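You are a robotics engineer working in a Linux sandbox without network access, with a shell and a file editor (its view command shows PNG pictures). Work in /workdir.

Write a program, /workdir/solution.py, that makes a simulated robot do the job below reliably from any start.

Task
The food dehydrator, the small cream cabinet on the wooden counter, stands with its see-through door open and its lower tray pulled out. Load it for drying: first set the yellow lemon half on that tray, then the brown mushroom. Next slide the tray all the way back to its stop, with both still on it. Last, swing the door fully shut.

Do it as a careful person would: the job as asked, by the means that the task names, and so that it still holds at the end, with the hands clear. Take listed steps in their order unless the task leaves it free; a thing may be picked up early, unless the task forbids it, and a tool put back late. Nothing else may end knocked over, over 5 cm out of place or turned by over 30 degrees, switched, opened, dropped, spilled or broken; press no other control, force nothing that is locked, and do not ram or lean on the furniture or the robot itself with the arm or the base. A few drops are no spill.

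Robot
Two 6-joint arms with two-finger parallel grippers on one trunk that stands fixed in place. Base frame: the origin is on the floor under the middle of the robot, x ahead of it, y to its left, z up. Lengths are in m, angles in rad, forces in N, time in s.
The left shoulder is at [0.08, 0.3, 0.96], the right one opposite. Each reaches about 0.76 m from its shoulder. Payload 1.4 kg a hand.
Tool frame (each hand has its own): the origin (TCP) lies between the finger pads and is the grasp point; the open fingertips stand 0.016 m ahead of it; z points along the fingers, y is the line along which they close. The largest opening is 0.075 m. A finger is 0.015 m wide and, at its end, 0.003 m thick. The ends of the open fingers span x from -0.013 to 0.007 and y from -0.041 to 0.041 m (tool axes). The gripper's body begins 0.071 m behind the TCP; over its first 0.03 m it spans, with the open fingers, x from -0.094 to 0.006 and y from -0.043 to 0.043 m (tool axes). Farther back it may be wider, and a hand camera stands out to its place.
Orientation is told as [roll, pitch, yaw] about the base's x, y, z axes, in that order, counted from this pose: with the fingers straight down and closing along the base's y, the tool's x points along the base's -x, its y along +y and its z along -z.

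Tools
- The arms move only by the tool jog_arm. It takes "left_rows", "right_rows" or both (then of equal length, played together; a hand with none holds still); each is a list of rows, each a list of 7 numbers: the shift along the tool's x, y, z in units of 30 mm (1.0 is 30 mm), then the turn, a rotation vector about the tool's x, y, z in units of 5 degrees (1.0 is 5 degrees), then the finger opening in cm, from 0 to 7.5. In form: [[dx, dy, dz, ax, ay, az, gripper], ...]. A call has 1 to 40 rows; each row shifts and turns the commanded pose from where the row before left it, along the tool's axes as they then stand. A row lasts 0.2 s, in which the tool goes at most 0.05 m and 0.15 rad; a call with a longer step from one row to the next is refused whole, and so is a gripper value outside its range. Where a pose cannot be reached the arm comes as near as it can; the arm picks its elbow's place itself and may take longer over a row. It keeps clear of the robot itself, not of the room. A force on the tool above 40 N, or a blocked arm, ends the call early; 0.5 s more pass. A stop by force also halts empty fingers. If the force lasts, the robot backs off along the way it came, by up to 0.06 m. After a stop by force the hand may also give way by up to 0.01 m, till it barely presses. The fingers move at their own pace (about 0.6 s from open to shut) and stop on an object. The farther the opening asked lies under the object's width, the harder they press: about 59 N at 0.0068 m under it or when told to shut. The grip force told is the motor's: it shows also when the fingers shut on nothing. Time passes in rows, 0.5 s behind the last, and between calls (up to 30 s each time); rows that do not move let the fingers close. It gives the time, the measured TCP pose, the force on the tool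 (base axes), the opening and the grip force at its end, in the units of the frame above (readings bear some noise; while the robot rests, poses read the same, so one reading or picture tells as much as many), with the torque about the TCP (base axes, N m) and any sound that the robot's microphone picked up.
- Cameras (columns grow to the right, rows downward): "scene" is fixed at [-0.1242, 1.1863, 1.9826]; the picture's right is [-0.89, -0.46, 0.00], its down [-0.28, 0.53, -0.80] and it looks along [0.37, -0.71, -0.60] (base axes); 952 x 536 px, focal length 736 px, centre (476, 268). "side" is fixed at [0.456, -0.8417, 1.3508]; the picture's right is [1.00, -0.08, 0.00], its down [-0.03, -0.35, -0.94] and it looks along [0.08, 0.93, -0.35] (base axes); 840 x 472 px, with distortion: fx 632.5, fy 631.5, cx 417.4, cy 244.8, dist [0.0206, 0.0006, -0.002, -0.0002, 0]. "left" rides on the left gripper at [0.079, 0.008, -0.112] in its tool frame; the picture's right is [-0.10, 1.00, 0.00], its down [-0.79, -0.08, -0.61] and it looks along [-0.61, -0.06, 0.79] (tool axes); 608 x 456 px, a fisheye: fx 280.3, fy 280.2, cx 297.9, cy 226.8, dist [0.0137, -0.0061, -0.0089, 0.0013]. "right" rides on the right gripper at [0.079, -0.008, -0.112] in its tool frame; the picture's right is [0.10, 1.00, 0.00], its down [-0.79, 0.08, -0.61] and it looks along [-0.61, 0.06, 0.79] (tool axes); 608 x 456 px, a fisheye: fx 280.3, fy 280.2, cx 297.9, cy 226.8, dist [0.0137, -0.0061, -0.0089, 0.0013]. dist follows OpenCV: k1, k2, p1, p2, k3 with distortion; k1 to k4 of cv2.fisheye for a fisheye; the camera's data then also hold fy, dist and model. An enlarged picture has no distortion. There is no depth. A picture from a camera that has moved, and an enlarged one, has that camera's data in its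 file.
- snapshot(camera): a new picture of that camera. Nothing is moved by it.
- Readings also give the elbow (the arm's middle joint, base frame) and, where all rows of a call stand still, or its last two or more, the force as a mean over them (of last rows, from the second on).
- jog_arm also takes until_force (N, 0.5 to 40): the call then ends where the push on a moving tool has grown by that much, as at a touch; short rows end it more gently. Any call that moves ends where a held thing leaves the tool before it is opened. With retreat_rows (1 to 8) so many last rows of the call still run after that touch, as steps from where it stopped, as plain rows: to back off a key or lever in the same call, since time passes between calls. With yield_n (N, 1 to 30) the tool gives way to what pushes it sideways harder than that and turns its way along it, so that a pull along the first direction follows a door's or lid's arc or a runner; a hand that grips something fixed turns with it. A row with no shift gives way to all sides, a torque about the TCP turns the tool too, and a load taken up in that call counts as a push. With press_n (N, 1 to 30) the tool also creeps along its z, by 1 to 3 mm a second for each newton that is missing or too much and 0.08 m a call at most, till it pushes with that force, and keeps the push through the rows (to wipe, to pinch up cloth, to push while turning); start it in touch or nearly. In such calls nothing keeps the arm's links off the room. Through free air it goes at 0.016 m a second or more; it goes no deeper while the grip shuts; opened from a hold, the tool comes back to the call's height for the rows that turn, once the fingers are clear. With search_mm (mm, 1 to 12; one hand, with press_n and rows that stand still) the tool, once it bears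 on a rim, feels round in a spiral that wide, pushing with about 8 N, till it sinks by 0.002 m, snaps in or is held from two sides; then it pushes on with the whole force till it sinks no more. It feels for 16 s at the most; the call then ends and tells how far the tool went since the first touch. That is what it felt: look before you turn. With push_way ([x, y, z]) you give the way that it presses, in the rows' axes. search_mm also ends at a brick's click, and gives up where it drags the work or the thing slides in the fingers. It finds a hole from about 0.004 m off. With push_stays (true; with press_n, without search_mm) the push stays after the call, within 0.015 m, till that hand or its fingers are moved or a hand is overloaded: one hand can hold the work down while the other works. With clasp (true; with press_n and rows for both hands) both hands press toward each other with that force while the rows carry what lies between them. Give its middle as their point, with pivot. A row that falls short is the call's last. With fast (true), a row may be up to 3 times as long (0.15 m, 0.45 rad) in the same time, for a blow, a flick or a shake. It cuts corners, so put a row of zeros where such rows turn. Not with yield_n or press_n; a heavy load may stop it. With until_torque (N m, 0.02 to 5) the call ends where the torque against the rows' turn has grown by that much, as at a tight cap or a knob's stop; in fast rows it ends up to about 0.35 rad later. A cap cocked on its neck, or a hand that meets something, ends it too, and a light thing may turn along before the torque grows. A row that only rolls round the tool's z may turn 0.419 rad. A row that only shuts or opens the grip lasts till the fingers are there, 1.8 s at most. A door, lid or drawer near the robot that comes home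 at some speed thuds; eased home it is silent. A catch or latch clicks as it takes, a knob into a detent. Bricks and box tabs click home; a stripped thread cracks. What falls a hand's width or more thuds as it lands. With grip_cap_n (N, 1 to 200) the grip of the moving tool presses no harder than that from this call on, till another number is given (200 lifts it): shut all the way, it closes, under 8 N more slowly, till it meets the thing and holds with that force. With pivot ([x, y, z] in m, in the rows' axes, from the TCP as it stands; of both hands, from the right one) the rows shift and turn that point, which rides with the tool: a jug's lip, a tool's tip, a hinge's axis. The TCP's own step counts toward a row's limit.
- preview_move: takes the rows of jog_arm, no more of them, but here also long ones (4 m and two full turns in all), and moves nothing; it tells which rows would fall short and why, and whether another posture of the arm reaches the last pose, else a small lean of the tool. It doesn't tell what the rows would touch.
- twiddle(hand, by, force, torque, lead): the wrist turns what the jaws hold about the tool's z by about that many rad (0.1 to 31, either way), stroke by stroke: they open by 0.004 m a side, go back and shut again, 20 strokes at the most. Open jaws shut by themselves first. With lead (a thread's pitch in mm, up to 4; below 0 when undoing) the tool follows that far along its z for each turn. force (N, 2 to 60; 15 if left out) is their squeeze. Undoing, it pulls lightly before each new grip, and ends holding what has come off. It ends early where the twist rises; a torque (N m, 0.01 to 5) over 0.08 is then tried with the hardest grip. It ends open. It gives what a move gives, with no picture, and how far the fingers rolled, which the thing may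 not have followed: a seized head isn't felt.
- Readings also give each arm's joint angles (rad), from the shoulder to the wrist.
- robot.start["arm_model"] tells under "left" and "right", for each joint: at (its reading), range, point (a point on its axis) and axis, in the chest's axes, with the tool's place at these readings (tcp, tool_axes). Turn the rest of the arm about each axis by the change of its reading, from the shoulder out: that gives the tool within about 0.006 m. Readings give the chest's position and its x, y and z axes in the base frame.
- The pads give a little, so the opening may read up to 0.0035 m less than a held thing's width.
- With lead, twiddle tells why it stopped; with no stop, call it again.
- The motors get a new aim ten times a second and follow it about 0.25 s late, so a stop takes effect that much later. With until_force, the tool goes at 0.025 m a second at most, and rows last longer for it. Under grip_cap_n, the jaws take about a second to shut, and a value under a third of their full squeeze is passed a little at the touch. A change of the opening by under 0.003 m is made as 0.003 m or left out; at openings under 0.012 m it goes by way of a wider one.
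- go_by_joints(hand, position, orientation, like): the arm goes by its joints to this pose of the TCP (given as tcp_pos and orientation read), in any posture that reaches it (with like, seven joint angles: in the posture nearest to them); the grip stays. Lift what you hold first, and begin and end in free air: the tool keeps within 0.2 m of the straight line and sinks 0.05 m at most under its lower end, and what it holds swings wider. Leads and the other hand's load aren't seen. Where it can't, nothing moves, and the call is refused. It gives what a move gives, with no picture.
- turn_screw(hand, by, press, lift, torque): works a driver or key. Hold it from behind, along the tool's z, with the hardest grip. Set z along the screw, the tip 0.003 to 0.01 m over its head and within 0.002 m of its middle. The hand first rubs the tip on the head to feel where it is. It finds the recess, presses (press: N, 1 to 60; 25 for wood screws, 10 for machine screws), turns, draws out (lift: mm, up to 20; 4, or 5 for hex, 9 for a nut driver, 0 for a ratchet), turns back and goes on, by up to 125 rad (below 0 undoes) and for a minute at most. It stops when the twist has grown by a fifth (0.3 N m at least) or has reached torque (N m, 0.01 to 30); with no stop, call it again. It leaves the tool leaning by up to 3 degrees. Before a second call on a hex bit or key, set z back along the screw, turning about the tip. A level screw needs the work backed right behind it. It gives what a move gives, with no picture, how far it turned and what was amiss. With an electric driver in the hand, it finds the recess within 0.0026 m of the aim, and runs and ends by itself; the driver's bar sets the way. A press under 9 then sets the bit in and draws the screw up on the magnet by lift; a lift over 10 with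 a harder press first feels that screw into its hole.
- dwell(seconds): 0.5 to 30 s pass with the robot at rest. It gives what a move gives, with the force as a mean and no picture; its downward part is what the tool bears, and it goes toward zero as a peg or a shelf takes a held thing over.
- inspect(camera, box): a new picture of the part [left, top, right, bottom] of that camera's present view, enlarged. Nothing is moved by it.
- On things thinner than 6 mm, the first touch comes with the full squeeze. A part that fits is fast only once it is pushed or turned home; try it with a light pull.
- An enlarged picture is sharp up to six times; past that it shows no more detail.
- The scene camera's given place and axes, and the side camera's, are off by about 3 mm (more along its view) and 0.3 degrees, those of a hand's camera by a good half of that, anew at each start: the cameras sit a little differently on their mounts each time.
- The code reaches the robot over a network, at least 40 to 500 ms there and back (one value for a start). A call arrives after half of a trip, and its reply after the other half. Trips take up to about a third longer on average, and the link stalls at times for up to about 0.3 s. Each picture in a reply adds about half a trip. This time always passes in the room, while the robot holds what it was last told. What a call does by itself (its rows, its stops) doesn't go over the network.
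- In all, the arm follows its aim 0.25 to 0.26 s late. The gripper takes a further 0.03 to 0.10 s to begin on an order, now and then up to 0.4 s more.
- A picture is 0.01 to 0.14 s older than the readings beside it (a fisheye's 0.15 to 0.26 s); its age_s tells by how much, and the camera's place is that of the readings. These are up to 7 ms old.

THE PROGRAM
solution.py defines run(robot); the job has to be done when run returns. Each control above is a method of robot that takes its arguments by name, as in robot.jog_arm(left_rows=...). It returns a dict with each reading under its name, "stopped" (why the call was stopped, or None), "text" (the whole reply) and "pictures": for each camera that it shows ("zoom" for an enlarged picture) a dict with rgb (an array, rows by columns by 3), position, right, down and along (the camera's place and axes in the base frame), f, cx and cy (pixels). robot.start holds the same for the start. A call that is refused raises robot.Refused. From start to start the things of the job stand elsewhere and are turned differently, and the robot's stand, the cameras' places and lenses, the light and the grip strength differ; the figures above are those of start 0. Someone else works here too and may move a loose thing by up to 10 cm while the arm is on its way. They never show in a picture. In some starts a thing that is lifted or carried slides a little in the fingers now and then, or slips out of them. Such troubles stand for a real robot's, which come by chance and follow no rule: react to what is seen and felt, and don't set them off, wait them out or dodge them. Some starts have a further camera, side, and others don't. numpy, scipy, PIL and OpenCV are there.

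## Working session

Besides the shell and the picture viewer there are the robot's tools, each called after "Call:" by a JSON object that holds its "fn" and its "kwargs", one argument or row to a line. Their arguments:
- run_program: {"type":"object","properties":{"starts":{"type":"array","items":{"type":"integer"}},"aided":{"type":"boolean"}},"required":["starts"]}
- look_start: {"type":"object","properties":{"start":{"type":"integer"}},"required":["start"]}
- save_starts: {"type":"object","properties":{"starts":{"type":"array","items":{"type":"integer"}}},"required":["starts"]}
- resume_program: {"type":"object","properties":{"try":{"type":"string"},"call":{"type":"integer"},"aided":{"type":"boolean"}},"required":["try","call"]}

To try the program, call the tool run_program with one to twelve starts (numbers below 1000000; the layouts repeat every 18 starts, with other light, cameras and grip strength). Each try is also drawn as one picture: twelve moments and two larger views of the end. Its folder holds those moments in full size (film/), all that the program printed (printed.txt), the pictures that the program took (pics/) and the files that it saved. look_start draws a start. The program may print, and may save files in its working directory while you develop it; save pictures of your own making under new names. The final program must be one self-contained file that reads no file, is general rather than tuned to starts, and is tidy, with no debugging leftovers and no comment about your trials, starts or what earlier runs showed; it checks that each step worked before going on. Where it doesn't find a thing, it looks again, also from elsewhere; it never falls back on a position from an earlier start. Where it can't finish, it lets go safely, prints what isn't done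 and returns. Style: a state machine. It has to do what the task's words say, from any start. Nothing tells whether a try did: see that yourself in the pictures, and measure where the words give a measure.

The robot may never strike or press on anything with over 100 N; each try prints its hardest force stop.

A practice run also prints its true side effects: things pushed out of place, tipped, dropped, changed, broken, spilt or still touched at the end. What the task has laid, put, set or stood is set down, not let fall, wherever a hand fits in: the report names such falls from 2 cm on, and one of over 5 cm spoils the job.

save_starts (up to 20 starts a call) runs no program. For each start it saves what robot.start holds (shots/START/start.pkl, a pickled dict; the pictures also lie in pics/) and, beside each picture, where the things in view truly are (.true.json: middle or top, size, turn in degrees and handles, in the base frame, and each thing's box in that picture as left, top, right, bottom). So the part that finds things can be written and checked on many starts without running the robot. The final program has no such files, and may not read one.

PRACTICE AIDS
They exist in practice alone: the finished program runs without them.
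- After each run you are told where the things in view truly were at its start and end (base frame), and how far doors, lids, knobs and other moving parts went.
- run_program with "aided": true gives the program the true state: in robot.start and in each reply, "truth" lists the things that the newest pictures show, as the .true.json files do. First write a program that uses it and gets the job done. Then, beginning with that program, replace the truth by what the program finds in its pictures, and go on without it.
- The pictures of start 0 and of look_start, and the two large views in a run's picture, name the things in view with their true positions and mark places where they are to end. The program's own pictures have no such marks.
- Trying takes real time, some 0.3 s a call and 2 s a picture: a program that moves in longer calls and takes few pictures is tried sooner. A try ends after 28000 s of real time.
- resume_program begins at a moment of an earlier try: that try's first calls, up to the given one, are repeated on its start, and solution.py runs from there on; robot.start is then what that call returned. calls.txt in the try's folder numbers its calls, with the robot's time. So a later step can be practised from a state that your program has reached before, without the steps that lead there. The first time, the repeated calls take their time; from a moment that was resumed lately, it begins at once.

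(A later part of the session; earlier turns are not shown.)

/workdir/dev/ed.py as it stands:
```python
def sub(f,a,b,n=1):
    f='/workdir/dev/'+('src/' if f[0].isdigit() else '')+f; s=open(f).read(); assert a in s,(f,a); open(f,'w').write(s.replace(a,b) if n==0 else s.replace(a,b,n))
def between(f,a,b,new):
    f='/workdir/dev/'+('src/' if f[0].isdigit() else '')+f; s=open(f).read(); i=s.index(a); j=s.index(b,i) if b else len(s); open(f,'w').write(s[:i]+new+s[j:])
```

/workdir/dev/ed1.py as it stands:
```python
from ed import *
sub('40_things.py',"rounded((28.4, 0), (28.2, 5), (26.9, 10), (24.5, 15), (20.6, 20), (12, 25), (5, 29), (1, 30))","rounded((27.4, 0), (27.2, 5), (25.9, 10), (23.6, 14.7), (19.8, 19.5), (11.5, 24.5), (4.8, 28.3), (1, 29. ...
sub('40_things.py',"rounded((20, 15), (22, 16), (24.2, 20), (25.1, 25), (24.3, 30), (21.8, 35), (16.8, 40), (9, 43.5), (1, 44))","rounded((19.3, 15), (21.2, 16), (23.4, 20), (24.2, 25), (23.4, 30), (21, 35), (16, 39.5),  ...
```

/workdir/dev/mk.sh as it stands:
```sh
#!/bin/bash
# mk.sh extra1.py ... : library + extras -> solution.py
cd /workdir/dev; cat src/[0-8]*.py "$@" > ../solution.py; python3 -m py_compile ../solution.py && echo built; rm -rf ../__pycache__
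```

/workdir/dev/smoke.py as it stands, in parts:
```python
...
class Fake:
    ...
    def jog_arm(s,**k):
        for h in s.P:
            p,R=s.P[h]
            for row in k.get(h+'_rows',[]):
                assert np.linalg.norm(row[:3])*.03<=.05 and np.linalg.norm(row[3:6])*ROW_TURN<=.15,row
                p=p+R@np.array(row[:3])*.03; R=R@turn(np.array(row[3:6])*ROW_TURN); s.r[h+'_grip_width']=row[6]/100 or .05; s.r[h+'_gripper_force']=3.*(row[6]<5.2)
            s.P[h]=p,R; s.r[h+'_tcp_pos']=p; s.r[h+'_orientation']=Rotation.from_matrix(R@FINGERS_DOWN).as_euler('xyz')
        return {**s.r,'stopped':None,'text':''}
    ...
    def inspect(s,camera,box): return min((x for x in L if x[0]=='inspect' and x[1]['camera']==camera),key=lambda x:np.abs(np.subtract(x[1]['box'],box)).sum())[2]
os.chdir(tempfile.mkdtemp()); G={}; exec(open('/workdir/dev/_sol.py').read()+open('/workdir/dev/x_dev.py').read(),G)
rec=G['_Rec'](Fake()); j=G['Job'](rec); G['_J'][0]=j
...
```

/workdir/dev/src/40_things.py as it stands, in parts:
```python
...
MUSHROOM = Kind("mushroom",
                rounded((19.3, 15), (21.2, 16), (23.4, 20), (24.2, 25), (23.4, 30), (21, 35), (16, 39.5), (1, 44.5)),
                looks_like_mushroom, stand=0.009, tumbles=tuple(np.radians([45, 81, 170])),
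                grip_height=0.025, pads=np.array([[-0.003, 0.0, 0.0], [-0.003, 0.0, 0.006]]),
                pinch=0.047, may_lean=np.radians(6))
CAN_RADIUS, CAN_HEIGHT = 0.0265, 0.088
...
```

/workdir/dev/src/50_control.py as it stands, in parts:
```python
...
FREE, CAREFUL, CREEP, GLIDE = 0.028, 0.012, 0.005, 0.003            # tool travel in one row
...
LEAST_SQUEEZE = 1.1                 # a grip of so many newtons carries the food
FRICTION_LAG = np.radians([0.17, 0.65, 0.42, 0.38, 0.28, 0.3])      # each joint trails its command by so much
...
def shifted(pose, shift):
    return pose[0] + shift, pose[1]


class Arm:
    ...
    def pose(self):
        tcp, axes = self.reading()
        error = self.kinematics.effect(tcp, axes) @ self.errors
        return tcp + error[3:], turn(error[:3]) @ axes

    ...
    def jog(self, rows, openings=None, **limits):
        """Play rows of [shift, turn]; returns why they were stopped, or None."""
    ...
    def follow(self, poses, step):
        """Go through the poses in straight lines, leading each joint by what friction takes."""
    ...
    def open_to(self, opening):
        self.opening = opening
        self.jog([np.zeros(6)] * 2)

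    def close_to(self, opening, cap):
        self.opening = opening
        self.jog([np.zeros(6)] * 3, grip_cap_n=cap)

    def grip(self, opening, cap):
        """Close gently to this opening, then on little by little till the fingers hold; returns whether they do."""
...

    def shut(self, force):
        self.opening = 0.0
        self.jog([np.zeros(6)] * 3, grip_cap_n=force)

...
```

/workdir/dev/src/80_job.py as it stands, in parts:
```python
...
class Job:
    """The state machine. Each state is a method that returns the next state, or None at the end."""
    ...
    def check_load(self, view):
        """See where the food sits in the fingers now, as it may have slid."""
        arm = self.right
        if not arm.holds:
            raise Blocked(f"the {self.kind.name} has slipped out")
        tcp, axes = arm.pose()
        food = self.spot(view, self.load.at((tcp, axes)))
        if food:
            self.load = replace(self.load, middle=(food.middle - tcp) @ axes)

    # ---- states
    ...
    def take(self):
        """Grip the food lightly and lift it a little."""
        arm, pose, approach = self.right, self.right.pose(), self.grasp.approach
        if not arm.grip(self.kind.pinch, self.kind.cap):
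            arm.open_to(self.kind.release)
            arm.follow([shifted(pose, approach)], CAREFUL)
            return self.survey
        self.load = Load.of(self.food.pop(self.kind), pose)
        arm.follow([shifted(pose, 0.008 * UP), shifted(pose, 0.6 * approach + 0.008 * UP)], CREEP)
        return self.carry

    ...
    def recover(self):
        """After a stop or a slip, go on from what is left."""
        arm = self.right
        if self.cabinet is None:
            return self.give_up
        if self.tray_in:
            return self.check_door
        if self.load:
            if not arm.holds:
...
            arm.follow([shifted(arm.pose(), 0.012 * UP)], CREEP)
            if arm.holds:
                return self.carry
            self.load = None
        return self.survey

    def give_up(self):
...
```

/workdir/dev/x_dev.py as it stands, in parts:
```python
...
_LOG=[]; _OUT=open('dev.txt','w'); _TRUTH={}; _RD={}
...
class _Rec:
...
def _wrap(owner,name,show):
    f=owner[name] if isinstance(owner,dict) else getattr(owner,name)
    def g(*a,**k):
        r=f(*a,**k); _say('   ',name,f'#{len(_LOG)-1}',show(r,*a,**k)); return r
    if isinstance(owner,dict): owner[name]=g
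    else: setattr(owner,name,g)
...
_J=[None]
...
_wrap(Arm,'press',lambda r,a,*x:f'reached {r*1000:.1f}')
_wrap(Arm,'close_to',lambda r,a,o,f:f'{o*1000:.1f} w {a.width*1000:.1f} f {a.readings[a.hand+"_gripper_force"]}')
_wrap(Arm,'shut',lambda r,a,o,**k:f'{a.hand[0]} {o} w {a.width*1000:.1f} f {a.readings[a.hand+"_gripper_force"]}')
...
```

```bash
cd /workdir/dev; cat > x_jaw.py <<'E'
import time, random
def run(robot):
    def go(seq,cap=None):
        k={} if cap is None else {'grip_cap_n':cap}
        time.sleep(random.random()*0.1)
        r=robot.jog_arm(right_rows=[[0]*6+[g/10] for g in seq],**k); return r['right_grip_width']*1000,r['right_gripper_force']
    go([75],200)
    for bias in (0.3,0.45):
        out=[]
        for i in range(22):
            go([64]); w=go([60,56,52])[0]; o=w-round(w-46.8)+bias; a,f=go([o]*3); out.append(f'{w:.1f}>{a:.1f}/{f}')
        print(bias,' '.join(out))
    go([75])
E
cp x_jaw.py ../solution.py
```

```text
(no output)
```

Call:
{"fn": "resume_program", "kwargs": {
  "try": "026_start145",
  "call": 46
}}

```text
start 145: the program ran to its end; ended at 318 s after 134 calls; force stops 0; side effects: none; picture: runs/040_start145/film.png
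truly, at the start (base frame, m): lemon half middle [0.698, -0.176, 0.915], turned 33.0 degrees; lower dehydrator tray mesh top [0.74, -0.02, 0.943], turned -90.0 degrees; mushroom middle [0.59, -0.198, 0.922], turned 121.0 degrees; lower dehydrator tray middle [0.737, -0.02, 0.943], slid to 0.16 (shut 0.0, open 0.17); dehydrator door middle [0.626, 0.161, 1.0], turned to 108.0 degrees (shut 0.0, open 110.0); tumble dryer start button middle [0.551, 0.365, 0.76], slid to -0.0 (shut 0.0, open 0.002); tumble dryer power button middle [0.551, 0.47, 0.76], slid to -0.0 (shut 0.0, open 0.002); empty ginger ale can middle [0.65, -0.343, 0.944], turned -90.0 degrees; empty lemonade can middle [0.66, -0.428, 0.944], turned -90.0 degrees; tumble dryer program dial middle [0.543, 0.625, 0.776], turned to 0.0 degrees (shut 0.0, open 315.0); rechargeable battery middle [0.73, -0.558, 0.907], turned -90.0 degrees
truly, at the end (base frame, m): lemon half middle [0.673, 0.01, 0.959], turned 20.0 degrees; lower dehydrator tray mesh top [0.74, -0.02, 0.943], turned -90.0 degrees; mushroom middle [0.591, -0.195, 0.922], turned 119.0 degrees; lower dehydrator tray middle [0.737, -0.02, 0.943], slid to 0.16 (shut 0.0, open 0.17); dehydrator door middle [0.626, 0.161, 1.0], turned to 108.0 degrees (shut 0.0, open 110.0); empty ginger ale can middle [0.65, -0.343, 0.944], turned -90.0 degrees; tumble dryer start button middle [0.551, 0.365, 0.76], slid to -0.0 (shut 0.0, open 0.002); empty lemonade can middle [0.66, -0.428, 0.944], turned -90.0 degrees; tumble dryer power button middle [0.551, 0.47, 0.76], slid to -0.0 (shut 0.0, open 0.002); dehydrator dial middle [0.759, -0.11, 1.13], turned to 0.0 degrees (shut 0.0, open 180.0); tumble dryer program dial middle [0.543, 0.625, 0.776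], turned to 0.0 degrees (shut 0.0, open 315.0); upper dehydrator tray middle [0.897, -0.02, 1.018], slid to 0.0 (shut 0.0, open 0.17); rechargeable battery middle [0.73, -0.558, 0.907], turned -90.0 degrees; food dehydrator middle [0.9, -0.02, 1.03], turned -90.0 degrees; rechargeable battery middle [0.742, -0.598, 0.907], turned -81.0 degrees
truly, parts that move: lower dehydrator tray slides from 0 (shut) to 170 (open) mm: 160 at the start, 160 to 160 on the way, 160 at the end; dehydrator door turns from 0 (shut) to 110 (open) degrees: 108 at the start, 108 to 108 on the way, 108 at the end; tumble dryer start button slides from 0 (shut) to 2 (open) mm: -0 at the start, -0 to -0 on the way, -0 at the end; tumble dryer power button slides from 0 (shut) to 2 (open) mm: -0 at the start, -0 to -0 on the way, -0 at the end; tumble dryer program dial turns from 0 (shut) to 315 (open) degrees: 0 at the start, 0 to 0 on the way, 0 at the end; dehydrator dial turns from 0 (shut) to 180 (open) degrees: 0 at the start, 0 to 0 on the way, 0 at the end; upper dehydrator tray slides from 0 (shut) to 170 (open) mm: 0 at the start, 0 to 0 on the way, 0 at the end
0.3 51.7>46.9/1.8 52.0>47.3/2.5 52.4>46.6/2.2 51.7>46.9/1.8 52.0>47.3/1.1 52.2>47.4/1.3 52.4>46.8/2.8 51.7>47.1/2.0 52.0>47.3/1.4 51.6>46.9/2.0 51.9>47.3/1.7 52.2>47.4/1.4 52.4>46.8/2.0 52.4>46.8/2.2 52.4>46.8/3.1 51.7>47.1/1.5 52.0>47.3/1.4 52.4>46.6/2.4 51.7>47.1/1.7 52.0>47.3/1.4 52.4>46.6/2.4 51.7>46.9/1.9
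0.45 52.4>45.6/4.7 52.2>47.4/0.9 52.4>46.8/2.1 51.7>47.1/1.4 52.0>47.3/1.4 52.4>45.7/4.8 51.7>46.9/2.5 52.0>47.3/1.3 52.4>45.7/4.5 52.4>45.7/5.7 51.7>46.9/1.4 52.0>47.3/2.2 52.4>45.6/4.7 51.6>46.9/2.6 51.4>46.9/2.6 51.9>47.3/1.1 52.2>47.4/1.5 52.4>46.8/2.3 51.9>47.3/1.5 52.2>47.4/1.2 52.4>46.8/2.3 51.7>47.1/1.7
```

Call:
{"fn": "resume_program", "kwargs": {
  "try": "026_start149",
  "call": 34
}}

```text
start 149: the program ran to its end; ended at 254 s after 134 calls; force stops 0; side effects: mushroom broken; picture: runs/041_start149/film.png
truly, at the start (base frame, m): lemon half middle [0.616, -0.079, 0.915], turned 55.0 degrees; lower dehydrator tray mesh top [0.69, 0.13, 0.943], turned -90.0 degrees; mushroom middle [0.568, -0.248, 0.922], turned 50.0 degrees; lower dehydrator tray middle [0.687, 0.13, 0.943], slid to 0.16 (shut 0.0, open 0.17); dehydrator door middle [0.576, 0.311, 1.0], turned to 108.0 degrees (shut 0.0, open 110.0); empty ginger ale can middle [0.6, -0.335, 0.944], turned -90.0 degrees; empty lemonade can middle [0.61, -0.42, 0.944], turned -90.0 degrees; tumble dryer start button middle [0.501, 0.515, 0.76], slid to -0.0 (shut 0.0, open 0.002); rechargeable battery middle [0.68, -0.55, 0.907], turned -90.0 degrees; tumble dryer power button middle [0.501, 0.62, 0.76], slid to -0.0 (shut 0.0, open 0.002); rechargeable battery middle [0.692, -0.59, 0.907], turned -81.0 degrees; rechargeable battery middle [0.68, -0.63, 0.907], turned -72.0 degrees
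truly, at the end (base frame, m): lemon half middle [0.62, 0.118, 0.959], turned 71.0 degrees; lower dehydrator tray mesh top [0.69, 0.13, 0.943], turned -90.0 degrees; mushroom middle [0.568, -0.253, 0.922], turned 48.0 degrees; lower dehydrator tray middle [0.687, 0.13, 0.943], slid to 0.16 (shut 0.0, open 0.17); dehydrator door middle [0.576, 0.311, 1.0], turned to 108.0 degrees (shut 0.0, open 110.0); empty ginger ale can middle [0.6, -0.335, 0.944], turned -90.0 degrees; empty lemonade can middle [0.61, -0.42, 0.944], turned -90.0 degrees; tumble dryer start button middle [0.501, 0.515, 0.76], slid to -0.0 (shut 0.0, open 0.002); rechargeable battery middle [0.68, -0.55, 0.907], turned -90.0 degrees; rechargeable battery middle [0.692, -0.59, 0.907], turned -81.0 degrees; charger switch middle [0.808, -0.55, 0.927], turned to -7.0 degrees (shut -7.0, open 7.0); dehydrator dial middle [0.709, 0.04, 1.13], turned to 0.0 degrees (shut 0.0, open 180.0); battery charger middle [0.845, -0.52, 0.915], turned -90.0 degrees; rechargeable battery middle [0.68, -0.63, 0.907], turned -72.0 degrees; tumble dryer power button middle [0.501, 0.62, 0.76], slid to -0.0 (shut 0.0, open 0.002); left charger contact middle [0.882, -0.495, 0.931], slid to -0.0 (shut 0.0, open 0.007)
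truly, parts that move: lower dehydrator tray slides from 0 (shut) to 170 (open) mm: 160 at the start, 160 to 160 on the way, 160 at the end; dehydrator door turns from 0 (shut) to 110 (open) degrees: 108 at the start, 108 to 108 on the way, 108 at the end; tumble dryer start button slides from 0 (shut) to 2 (open) mm: -0 at the start, -0 to -0 on the way, -0 at the end; tumble dryer power button slides from 0 (shut) to 2 (open) mm: -0 at the start, -0 to -0 on the way, -0 at the end; charger switch turns from -7 (shut) to 7 (open) degrees: -7 at the start, -7 to -7 on the way, -7 at the end; dehydrator dial turns from 0 (shut) to 180 (open) degrees: 0 at the start, 0 to 0 on the way, 0 at the end; left charger contact slides from 0 (shut) to 7 (open) mm: -0 at the start, -0 to -0 on the way, -0 at the end
0.3 52.1>47.2/1.5 51.8>47.2/3.0 52.1>47.5/2.0 51.5>47.2/2.9 52.1>47.5/2.1 51.5>47.2/3.0 52.1>47.5/1.9 51.5>46.9/3.2 52.1>47.5/2.3 52.1>47.5/2.5 51.5>47.2/2.6 52.1>47.5/1.9 51.5>47.2/2.8 52.1>47.5/1.8 51.5>47.2/3.0 52.1>47.5/1.9 51.5>47.2/3.1 51.8>47.2/2.5 51.8>47.2/3.1 52.1>47.5/1.9 52.1>47.5/2.5 52.5>46.9/3.3
0.45 52.1>46.5/4.4 52.5>46.5/3.7 52.5>46.2/4.4 52.1>47.9/2.0 51.8>46.5/4.4 52.5>46.5/0.0 51.5>46.5/0.0 51.5>46.5/0.1 51.5>46.5/0.0 52.1>47.9/0.0 52.1>47.9/0.0 51.8>46.9/0.0 51.5>46.5/0.1 51.5>46.5/0.0 51.5>46.5/0.1 52.1>47.2/0.1 52.1>47.2/0.0 52.1>47.2/0.1 52.1>47.2/0.0 52.1>47.2/0.0 52.1>47.2/0.0 52.1>47.2/0.1
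```

```bash
cd /workdir/dev && python3 - <<'E'
from ed import *
between('50_control.py','    def close_to(','    def shut(','''    def grip(self, kind):
        """Close gently on food of this kind, a millimetre farther at each go; returns whether the fingers hold.

        The jaws go by whole millimetres from where they stand, and overshoot if told to stop between two of them.
        """
        near = kind.width + JAW_STEP
        steps = [*np.arange(near, self.opening - JAW_STEP, JAW_STEP)[::-1]]
        self.jog([np.zeros(6)] * len(steps), steps, grip_cap_n=kind.cap)
        for pinch in kind.pinch - 0.001 * np.arange(6):
            self.open_to(near)
            self.open_to(self.width - round(self.width - pinch, 3) + 0.0002)
            if self.squeeze > LEAST_SQUEEZE:
                return True
        return False

''')
sub('50_control.py','LEAST_SQUEEZE = 1.1','LEAST_SQUEEZE = 1.0')
sub('40_things.py','pinch=0.047,','pinch=0.0468,')
sub('80_job.py','arm.grip(self.kind.pinch, self.kind.cap)','arm.grip(self.kind)')
sub('80_job.py','''            if not arm.holds:
                arm.close_to(arm.opening - JAW_STEP, self.kind.cap)
            arm.follow([shifted(arm.pose(), 0.012 * UP)], CREEP)
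            if arm.holds:
                return self.carry
            self.load = None
''','''            arm.follow([shifted(arm.pose(), 0.012 * UP)], CREEP)
            if arm.holds:
                return self.carry
            self.load = None
            arm.open_to(self.kind.release)
''')
sub('x_dev.py',"""_wrap(Arm,'close_to',lambda r,a,o,f:f'{o*1000:.1f} w""","""_wrap(Arm,'open_to',lambda r,a,o:f'{o*1000:.1f} w""")
E
grep -n "JAW_STEP\|close_to" src/*.py
cat > x_grip.py <<'E'


# ---- dev: repeated grips where the hand stands
def run(robot):
    rec=_Rec(robot); job=Job(rec); _J[0]=job; arm=job.right; out=[]
    for i in range(36):
        arm.open_to(0.075 if i%2 else 0.0644)
        n=len(_LOG); ok=arm.grip(MUSHROOM)
        out.append('>'.join(f"{r['right_grip_width']*1000:.1f}/{r['right_gripper_force']}" for _,k,r in _LOG[n+2::2]))
    arm.open_to(0.075); print(' '.join(out))
E
./mk.sh x_dev.py x_grip.py
```

```text
src/50_control.py:7:JAW_STEP = 0.004                    # smaller changes of the opening aren't made as told
src/50_control.py:162:        near = kind.width + JAW_STEP
src/50_control.py:163:        steps = [*np.arange(near, self.opening - JAW_STEP, JAW_STEP)[::-1]]
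built
```

Call:
{"fn": "resume_program", "kwargs": {
  "try": "026_start149",
  "call": 34
}}

```text
start 149: the program ran to its end; ended at 270 s after 145 calls; force stops 0; side effects: none; picture: runs/042_start149/film.png
truly, at the start (base frame, m): lemon half middle [0.616, -0.079, 0.915], turned 55.0 degrees; lower dehydrator tray mesh top [0.69, 0.13, 0.943], turned -90.0 degrees; mushroom middle [0.568, -0.248, 0.922], turned 50.0 degrees; lower dehydrator tray middle [0.687, 0.13, 0.943], slid to 0.16 (shut 0.0, open 0.17); dehydrator door middle [0.576, 0.311, 1.0], turned to 108.0 degrees (shut 0.0, open 110.0); empty ginger ale can middle [0.6, -0.335, 0.944], turned -90.0 degrees; empty lemonade can middle [0.61, -0.42, 0.944], turned -90.0 degrees; tumble dryer start button middle [0.501, 0.515, 0.76], slid to -0.0 (shut 0.0, open 0.002); rechargeable battery middle [0.68, -0.55, 0.907], turned -90.0 degrees; tumble dryer power button middle [0.501, 0.62, 0.76], slid to -0.0 (shut 0.0, open 0.002); rechargeable battery middle [0.692, -0.59, 0.907], turned -81.0 degrees; rechargeable battery middle [0.68, -0.63, 0.907], turned -72.0 degrees
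truly, at the end (base frame, m): lemon half middle [0.62, 0.118, 0.959], turned 71.0 degrees; lower dehydrator tray mesh top [0.69, 0.13, 0.943], turned -90.0 degrees; mushroom middle [0.568, -0.253, 0.922], turned 47.0 degrees; lower dehydrator tray middle [0.687, 0.13, 0.943], slid to 0.16 (shut 0.0, open 0.17); dehydrator door middle [0.576, 0.311, 1.0], turned to 108.0 degrees (shut 0.0, open 110.0); empty ginger ale can middle [0.6, -0.335, 0.944], turned -90.0 degrees; empty lemonade can middle [0.61, -0.42, 0.944], turned -90.0 degrees; tumble dryer start button middle [0.501, 0.515, 0.76], slid to -0.0 (shut 0.0, open 0.002); rechargeable battery middle [0.68, -0.55, 0.907], turned -90.0 degrees; rechargeable battery middle [0.692, -0.59, 0.907], turned -81.0 degrees; charger switch middle [0.808, -0.55, 0.927], turned to -7.0 degrees (shut -7.0, open 7.0); dehydrator dial middle [0.709, 0.04, 1.13], turned to 0.0 degrees (shut 0.0, open 180.0); battery charger middle [0.845, -0.52, 0.915], turned -90.0 degrees; rechargeable battery middle [0.68, -0.63, 0.907], turned -72.0 degrees; tumble dryer power button middle [0.501, 0.62, 0.76], slid to -0.0 (shut 0.0, open 0.002); left charger contact middle [0.882, -0.495, 0.931], slid to -0.0 (shut 0.0, open 0.007)
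truly, parts that move: lower dehydrator tray slides from 0 (shut) to 170 (open) mm: 160 at the start, 160 to 160 on the way, 160 at the end; dehydrator door turns from 0 (shut) to 110 (open) degrees: 108 at the start, 108 to 108 on the way, 108 at the end; tumble dryer start button slides from 0 (shut) to 2 (open) mm: -0 at the start, -0 to -0 on the way, -0 at the end; tumble dryer power button slides from 0 (shut) to 2 (open) mm: -0 at the start, -0 to -0 on the way, -0 at the end; charger switch turns from -7 (shut) to 7 (open) degrees: -7 at the start, -7 to -7 on the way, -7 at the end; dehydrator dial turns from 0 (shut) to 180 (open) degrees: 0 at the start, 0 to 0 on the way, 0 at the end; left charger contact slides from 0 (shut) to 7 (open) mm: -0 at the start, -0 to -0 on the way, -0 at the end
47.5/1.4 46.9/2.6 47.5/2.2 47.5/2.3 46.9/3.2 47.5/2.3 46.9/3.4 47.5/1.8 46.9/3.6 47.5/2.1 46.9/3.1 47.5/2.5 46.9/3.1 47.5/1.8 46.9/3.1 47.5/1.9 46.9/2.9 47.5/2.8 46.9/3.4 47.5/2.2 46.9/2.9 47.5/2.2 46.9/3.5 47.5/2.1 46.9/2.9 47.5/2.1 46.9/3.2 47.5/2.2 47.5/2.3 47.5/1.9 46.9/2.7 47.5/1.8 46.9/2.8 47.5/1.8 46.9/3.1 47.5/2.2
```

Call:
{"fn": "resume_program", "kwargs": {
  "try": "026_start145",
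  "call": 46
}}

```text
start 145: the program ran to its end; ended at 358 s after 159 calls; force stops 0; side effects: none; picture: runs/043_start145/film.png
truly, at the start (base frame, m): lemon half middle [0.698, -0.176, 0.915], turned 33.0 degrees; lower dehydrator tray mesh top [0.74, -0.02, 0.943], turned -90.0 degrees; mushroom middle [0.59, -0.198, 0.922], turned 121.0 degrees; lower dehydrator tray middle [0.737, -0.02, 0.943], slid to 0.16 (shut 0.0, open 0.17); dehydrator door middle [0.626, 0.161, 1.0], turned to 108.0 degrees (shut 0.0, open 110.0); tumble dryer start button middle [0.551, 0.365, 0.76], slid to -0.0 (shut 0.0, open 0.002); tumble dryer power button middle [0.551, 0.47, 0.76], slid to -0.0 (shut 0.0, open 0.002); empty ginger ale can middle [0.65, -0.343, 0.944], turned -90.0 degrees; empty lemonade can middle [0.66, -0.428, 0.944], turned -90.0 degrees; tumble dryer program dial middle [0.543, 0.625, 0.776], turned to 0.0 degrees (shut 0.0, open 315.0); rechargeable battery middle [0.73, -0.558, 0.907], turned -90.0 degrees
truly, at the end (base frame, m): lemon half middle [0.673, 0.01, 0.959], turned 20.0 degrees; lower dehydrator tray mesh top [0.74, -0.02, 0.943], turned -90.0 degrees; mushroom middle [0.591, -0.195, 0.922], turned 119.0 degrees; lower dehydrator tray middle [0.737, -0.02, 0.943], slid to 0.16 (shut 0.0, open 0.17); dehydrator door middle [0.626, 0.161, 1.0], turned to 108.0 degrees (shut 0.0, open 110.0); empty ginger ale can middle [0.65, -0.343, 0.944], turned -90.0 degrees; tumble dryer start button middle [0.551, 0.365, 0.76], slid to -0.0 (shut 0.0, open 0.002); empty lemonade can middle [0.66, -0.428, 0.944], turned -90.0 degrees; tumble dryer power button middle [0.551, 0.47, 0.76], slid to -0.0 (shut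 0.0, open 0.002); dehydrator dial middle [0.759, -0.11, 1.13], turned to 0.0 degrees (shut 0.0, open 180.0); tumble dryer program dial middle [0.543, 0.625, 0.776], turned to 0.0 degrees (shut 0.0, open 315.0); upper dehydrator tray middle [0.897, -0.02, 1.018], slid to 0.0 (shut 0.0, open 0.17); rechargeable battery middle [0.73, -0.558, 0.907], turned -90.0 degrees; food dehydrator middle [0.9, -0.02, 1.03], turned -90.0 degrees; rechargeable battery middle [0.742, -0.598, 0.907], turned -81.0 degrees
truly, parts that move: lower dehydrator tray slides from 0 (shut) to 170 (open) mm: 160 at the start, 160 to 160 on the way, 160 at the end; dehydrator door turns from 0 (shut) to 110 (open) degrees: 108 at the start, 108 to 108 on the way, 108 at the end; tumble dryer start button slides from 0 (shut) to 2 (open) mm: -0 at the start, -0 to -0 on the way, -0 at the end; tumble dryer power button slides from 0 (shut) to 2 (open) mm: -0 at the start, -0 to -0 on the way, -0 at the end; tumble dryer program dial turns from 0 (shut) to 315 (open) degrees: 0 at the start, 0 to 0 on the way, 0 at the end; dehydrator dial turns from 0 (shut) to 180 (open) degrees: 0 at the start, 0 to 0 on the way, 0 at the end; upper dehydrator tray slides from 0 (shut) to 170 (open) mm: 0 at the start, 0 to 0 on the way, 0 at the end
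46.9/1.8 47.3/1.3 47.4/1.2 47.3/1.7 47.4/0.7>46.0/4.4 47.3/2.1 47.4/1.1 47.3/2.2 47.4/1.7 47.3/1.0>46.6/2.5 46.9/1.7 47.3/1.8 47.4/1.3 47.3/1.7 47.1/2.0 47.3/1.1 46.6/2.3 46.9/1.5 47.3/0.8>45.9/3.7 47.3/1.3 47.4/0.8>46.0/2.9 47.3/1.4 47.4/0.9>46.0/3.7 47.3/1.0>46.6/2.4 46.9/1.6 47.3/1.9 47.4/1.4 47.3/1.4 47.4/1.1 47.3/1.4 47.4/0.8>46.0/3.3 47.3/1.7 47.4/1.4 47.1/2.0 47.3/1.1 47.3/1.1
```

```bash
cd /workdir/dev && rm -rf src_v3 && cp -r src src_v3 && ./mk.sh x_dev.py && cat rep.sh && ./rep.sh 026 | cut -c1-600 | grep -A1 "155\|159"
```

```text
built
#!/bin/bash
# rep.sh NNN : one line of states per start
for d in /workdir/runs/$1_start*; do echo "$(basename $d): $(grep -E '^[a-z]|BLOCKED|heard|Error|  press' $d/dev.txt | sed -E 's/ t=.*//; s/ +! [0-9]+ //; s/ +press #[0-9]+ reached//; s/; the commanded.*//; s/.heard.: //' | cut -c1-90 | tr '\n' ' ' | sed 's/survey approach close_in take carry set_down/PICK/g')"; done
026_start155: locate survey approach close_in take    BLOCKED the right arm: stopped in row 7 (right hand): the held thing left the tool recover PICK survey approach close_in PICK survey push_tray {'thud'}  -1.1 locate survey look_again locate survey look_again locate survey look_again locate survey push_tray  0.0 locate survey look_again locate survey look_again locate survey push_tray  -0.3 locate survey look_again locate survey look_again locate survey look_again locate survey swing_door {'click'}  13.1 check_door end 531.9 
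026_start159: locate PICK PICK survey push_tray  -4.8 locate survey look_again locate survey look_again locate survey look_again locate survey swing_door {'click'}  9.6 check_door end 251.9 
026_start160: locate survey approach close_in take    BLOCKED the right arm: stopped in row 10 (right hand): the held thing left the tool recover PICK PICK survey push_tray {'thud'}  -1.3 locate survey swing_door check_door swing_door {'click'}  5.0 check_door end 261.2 
```

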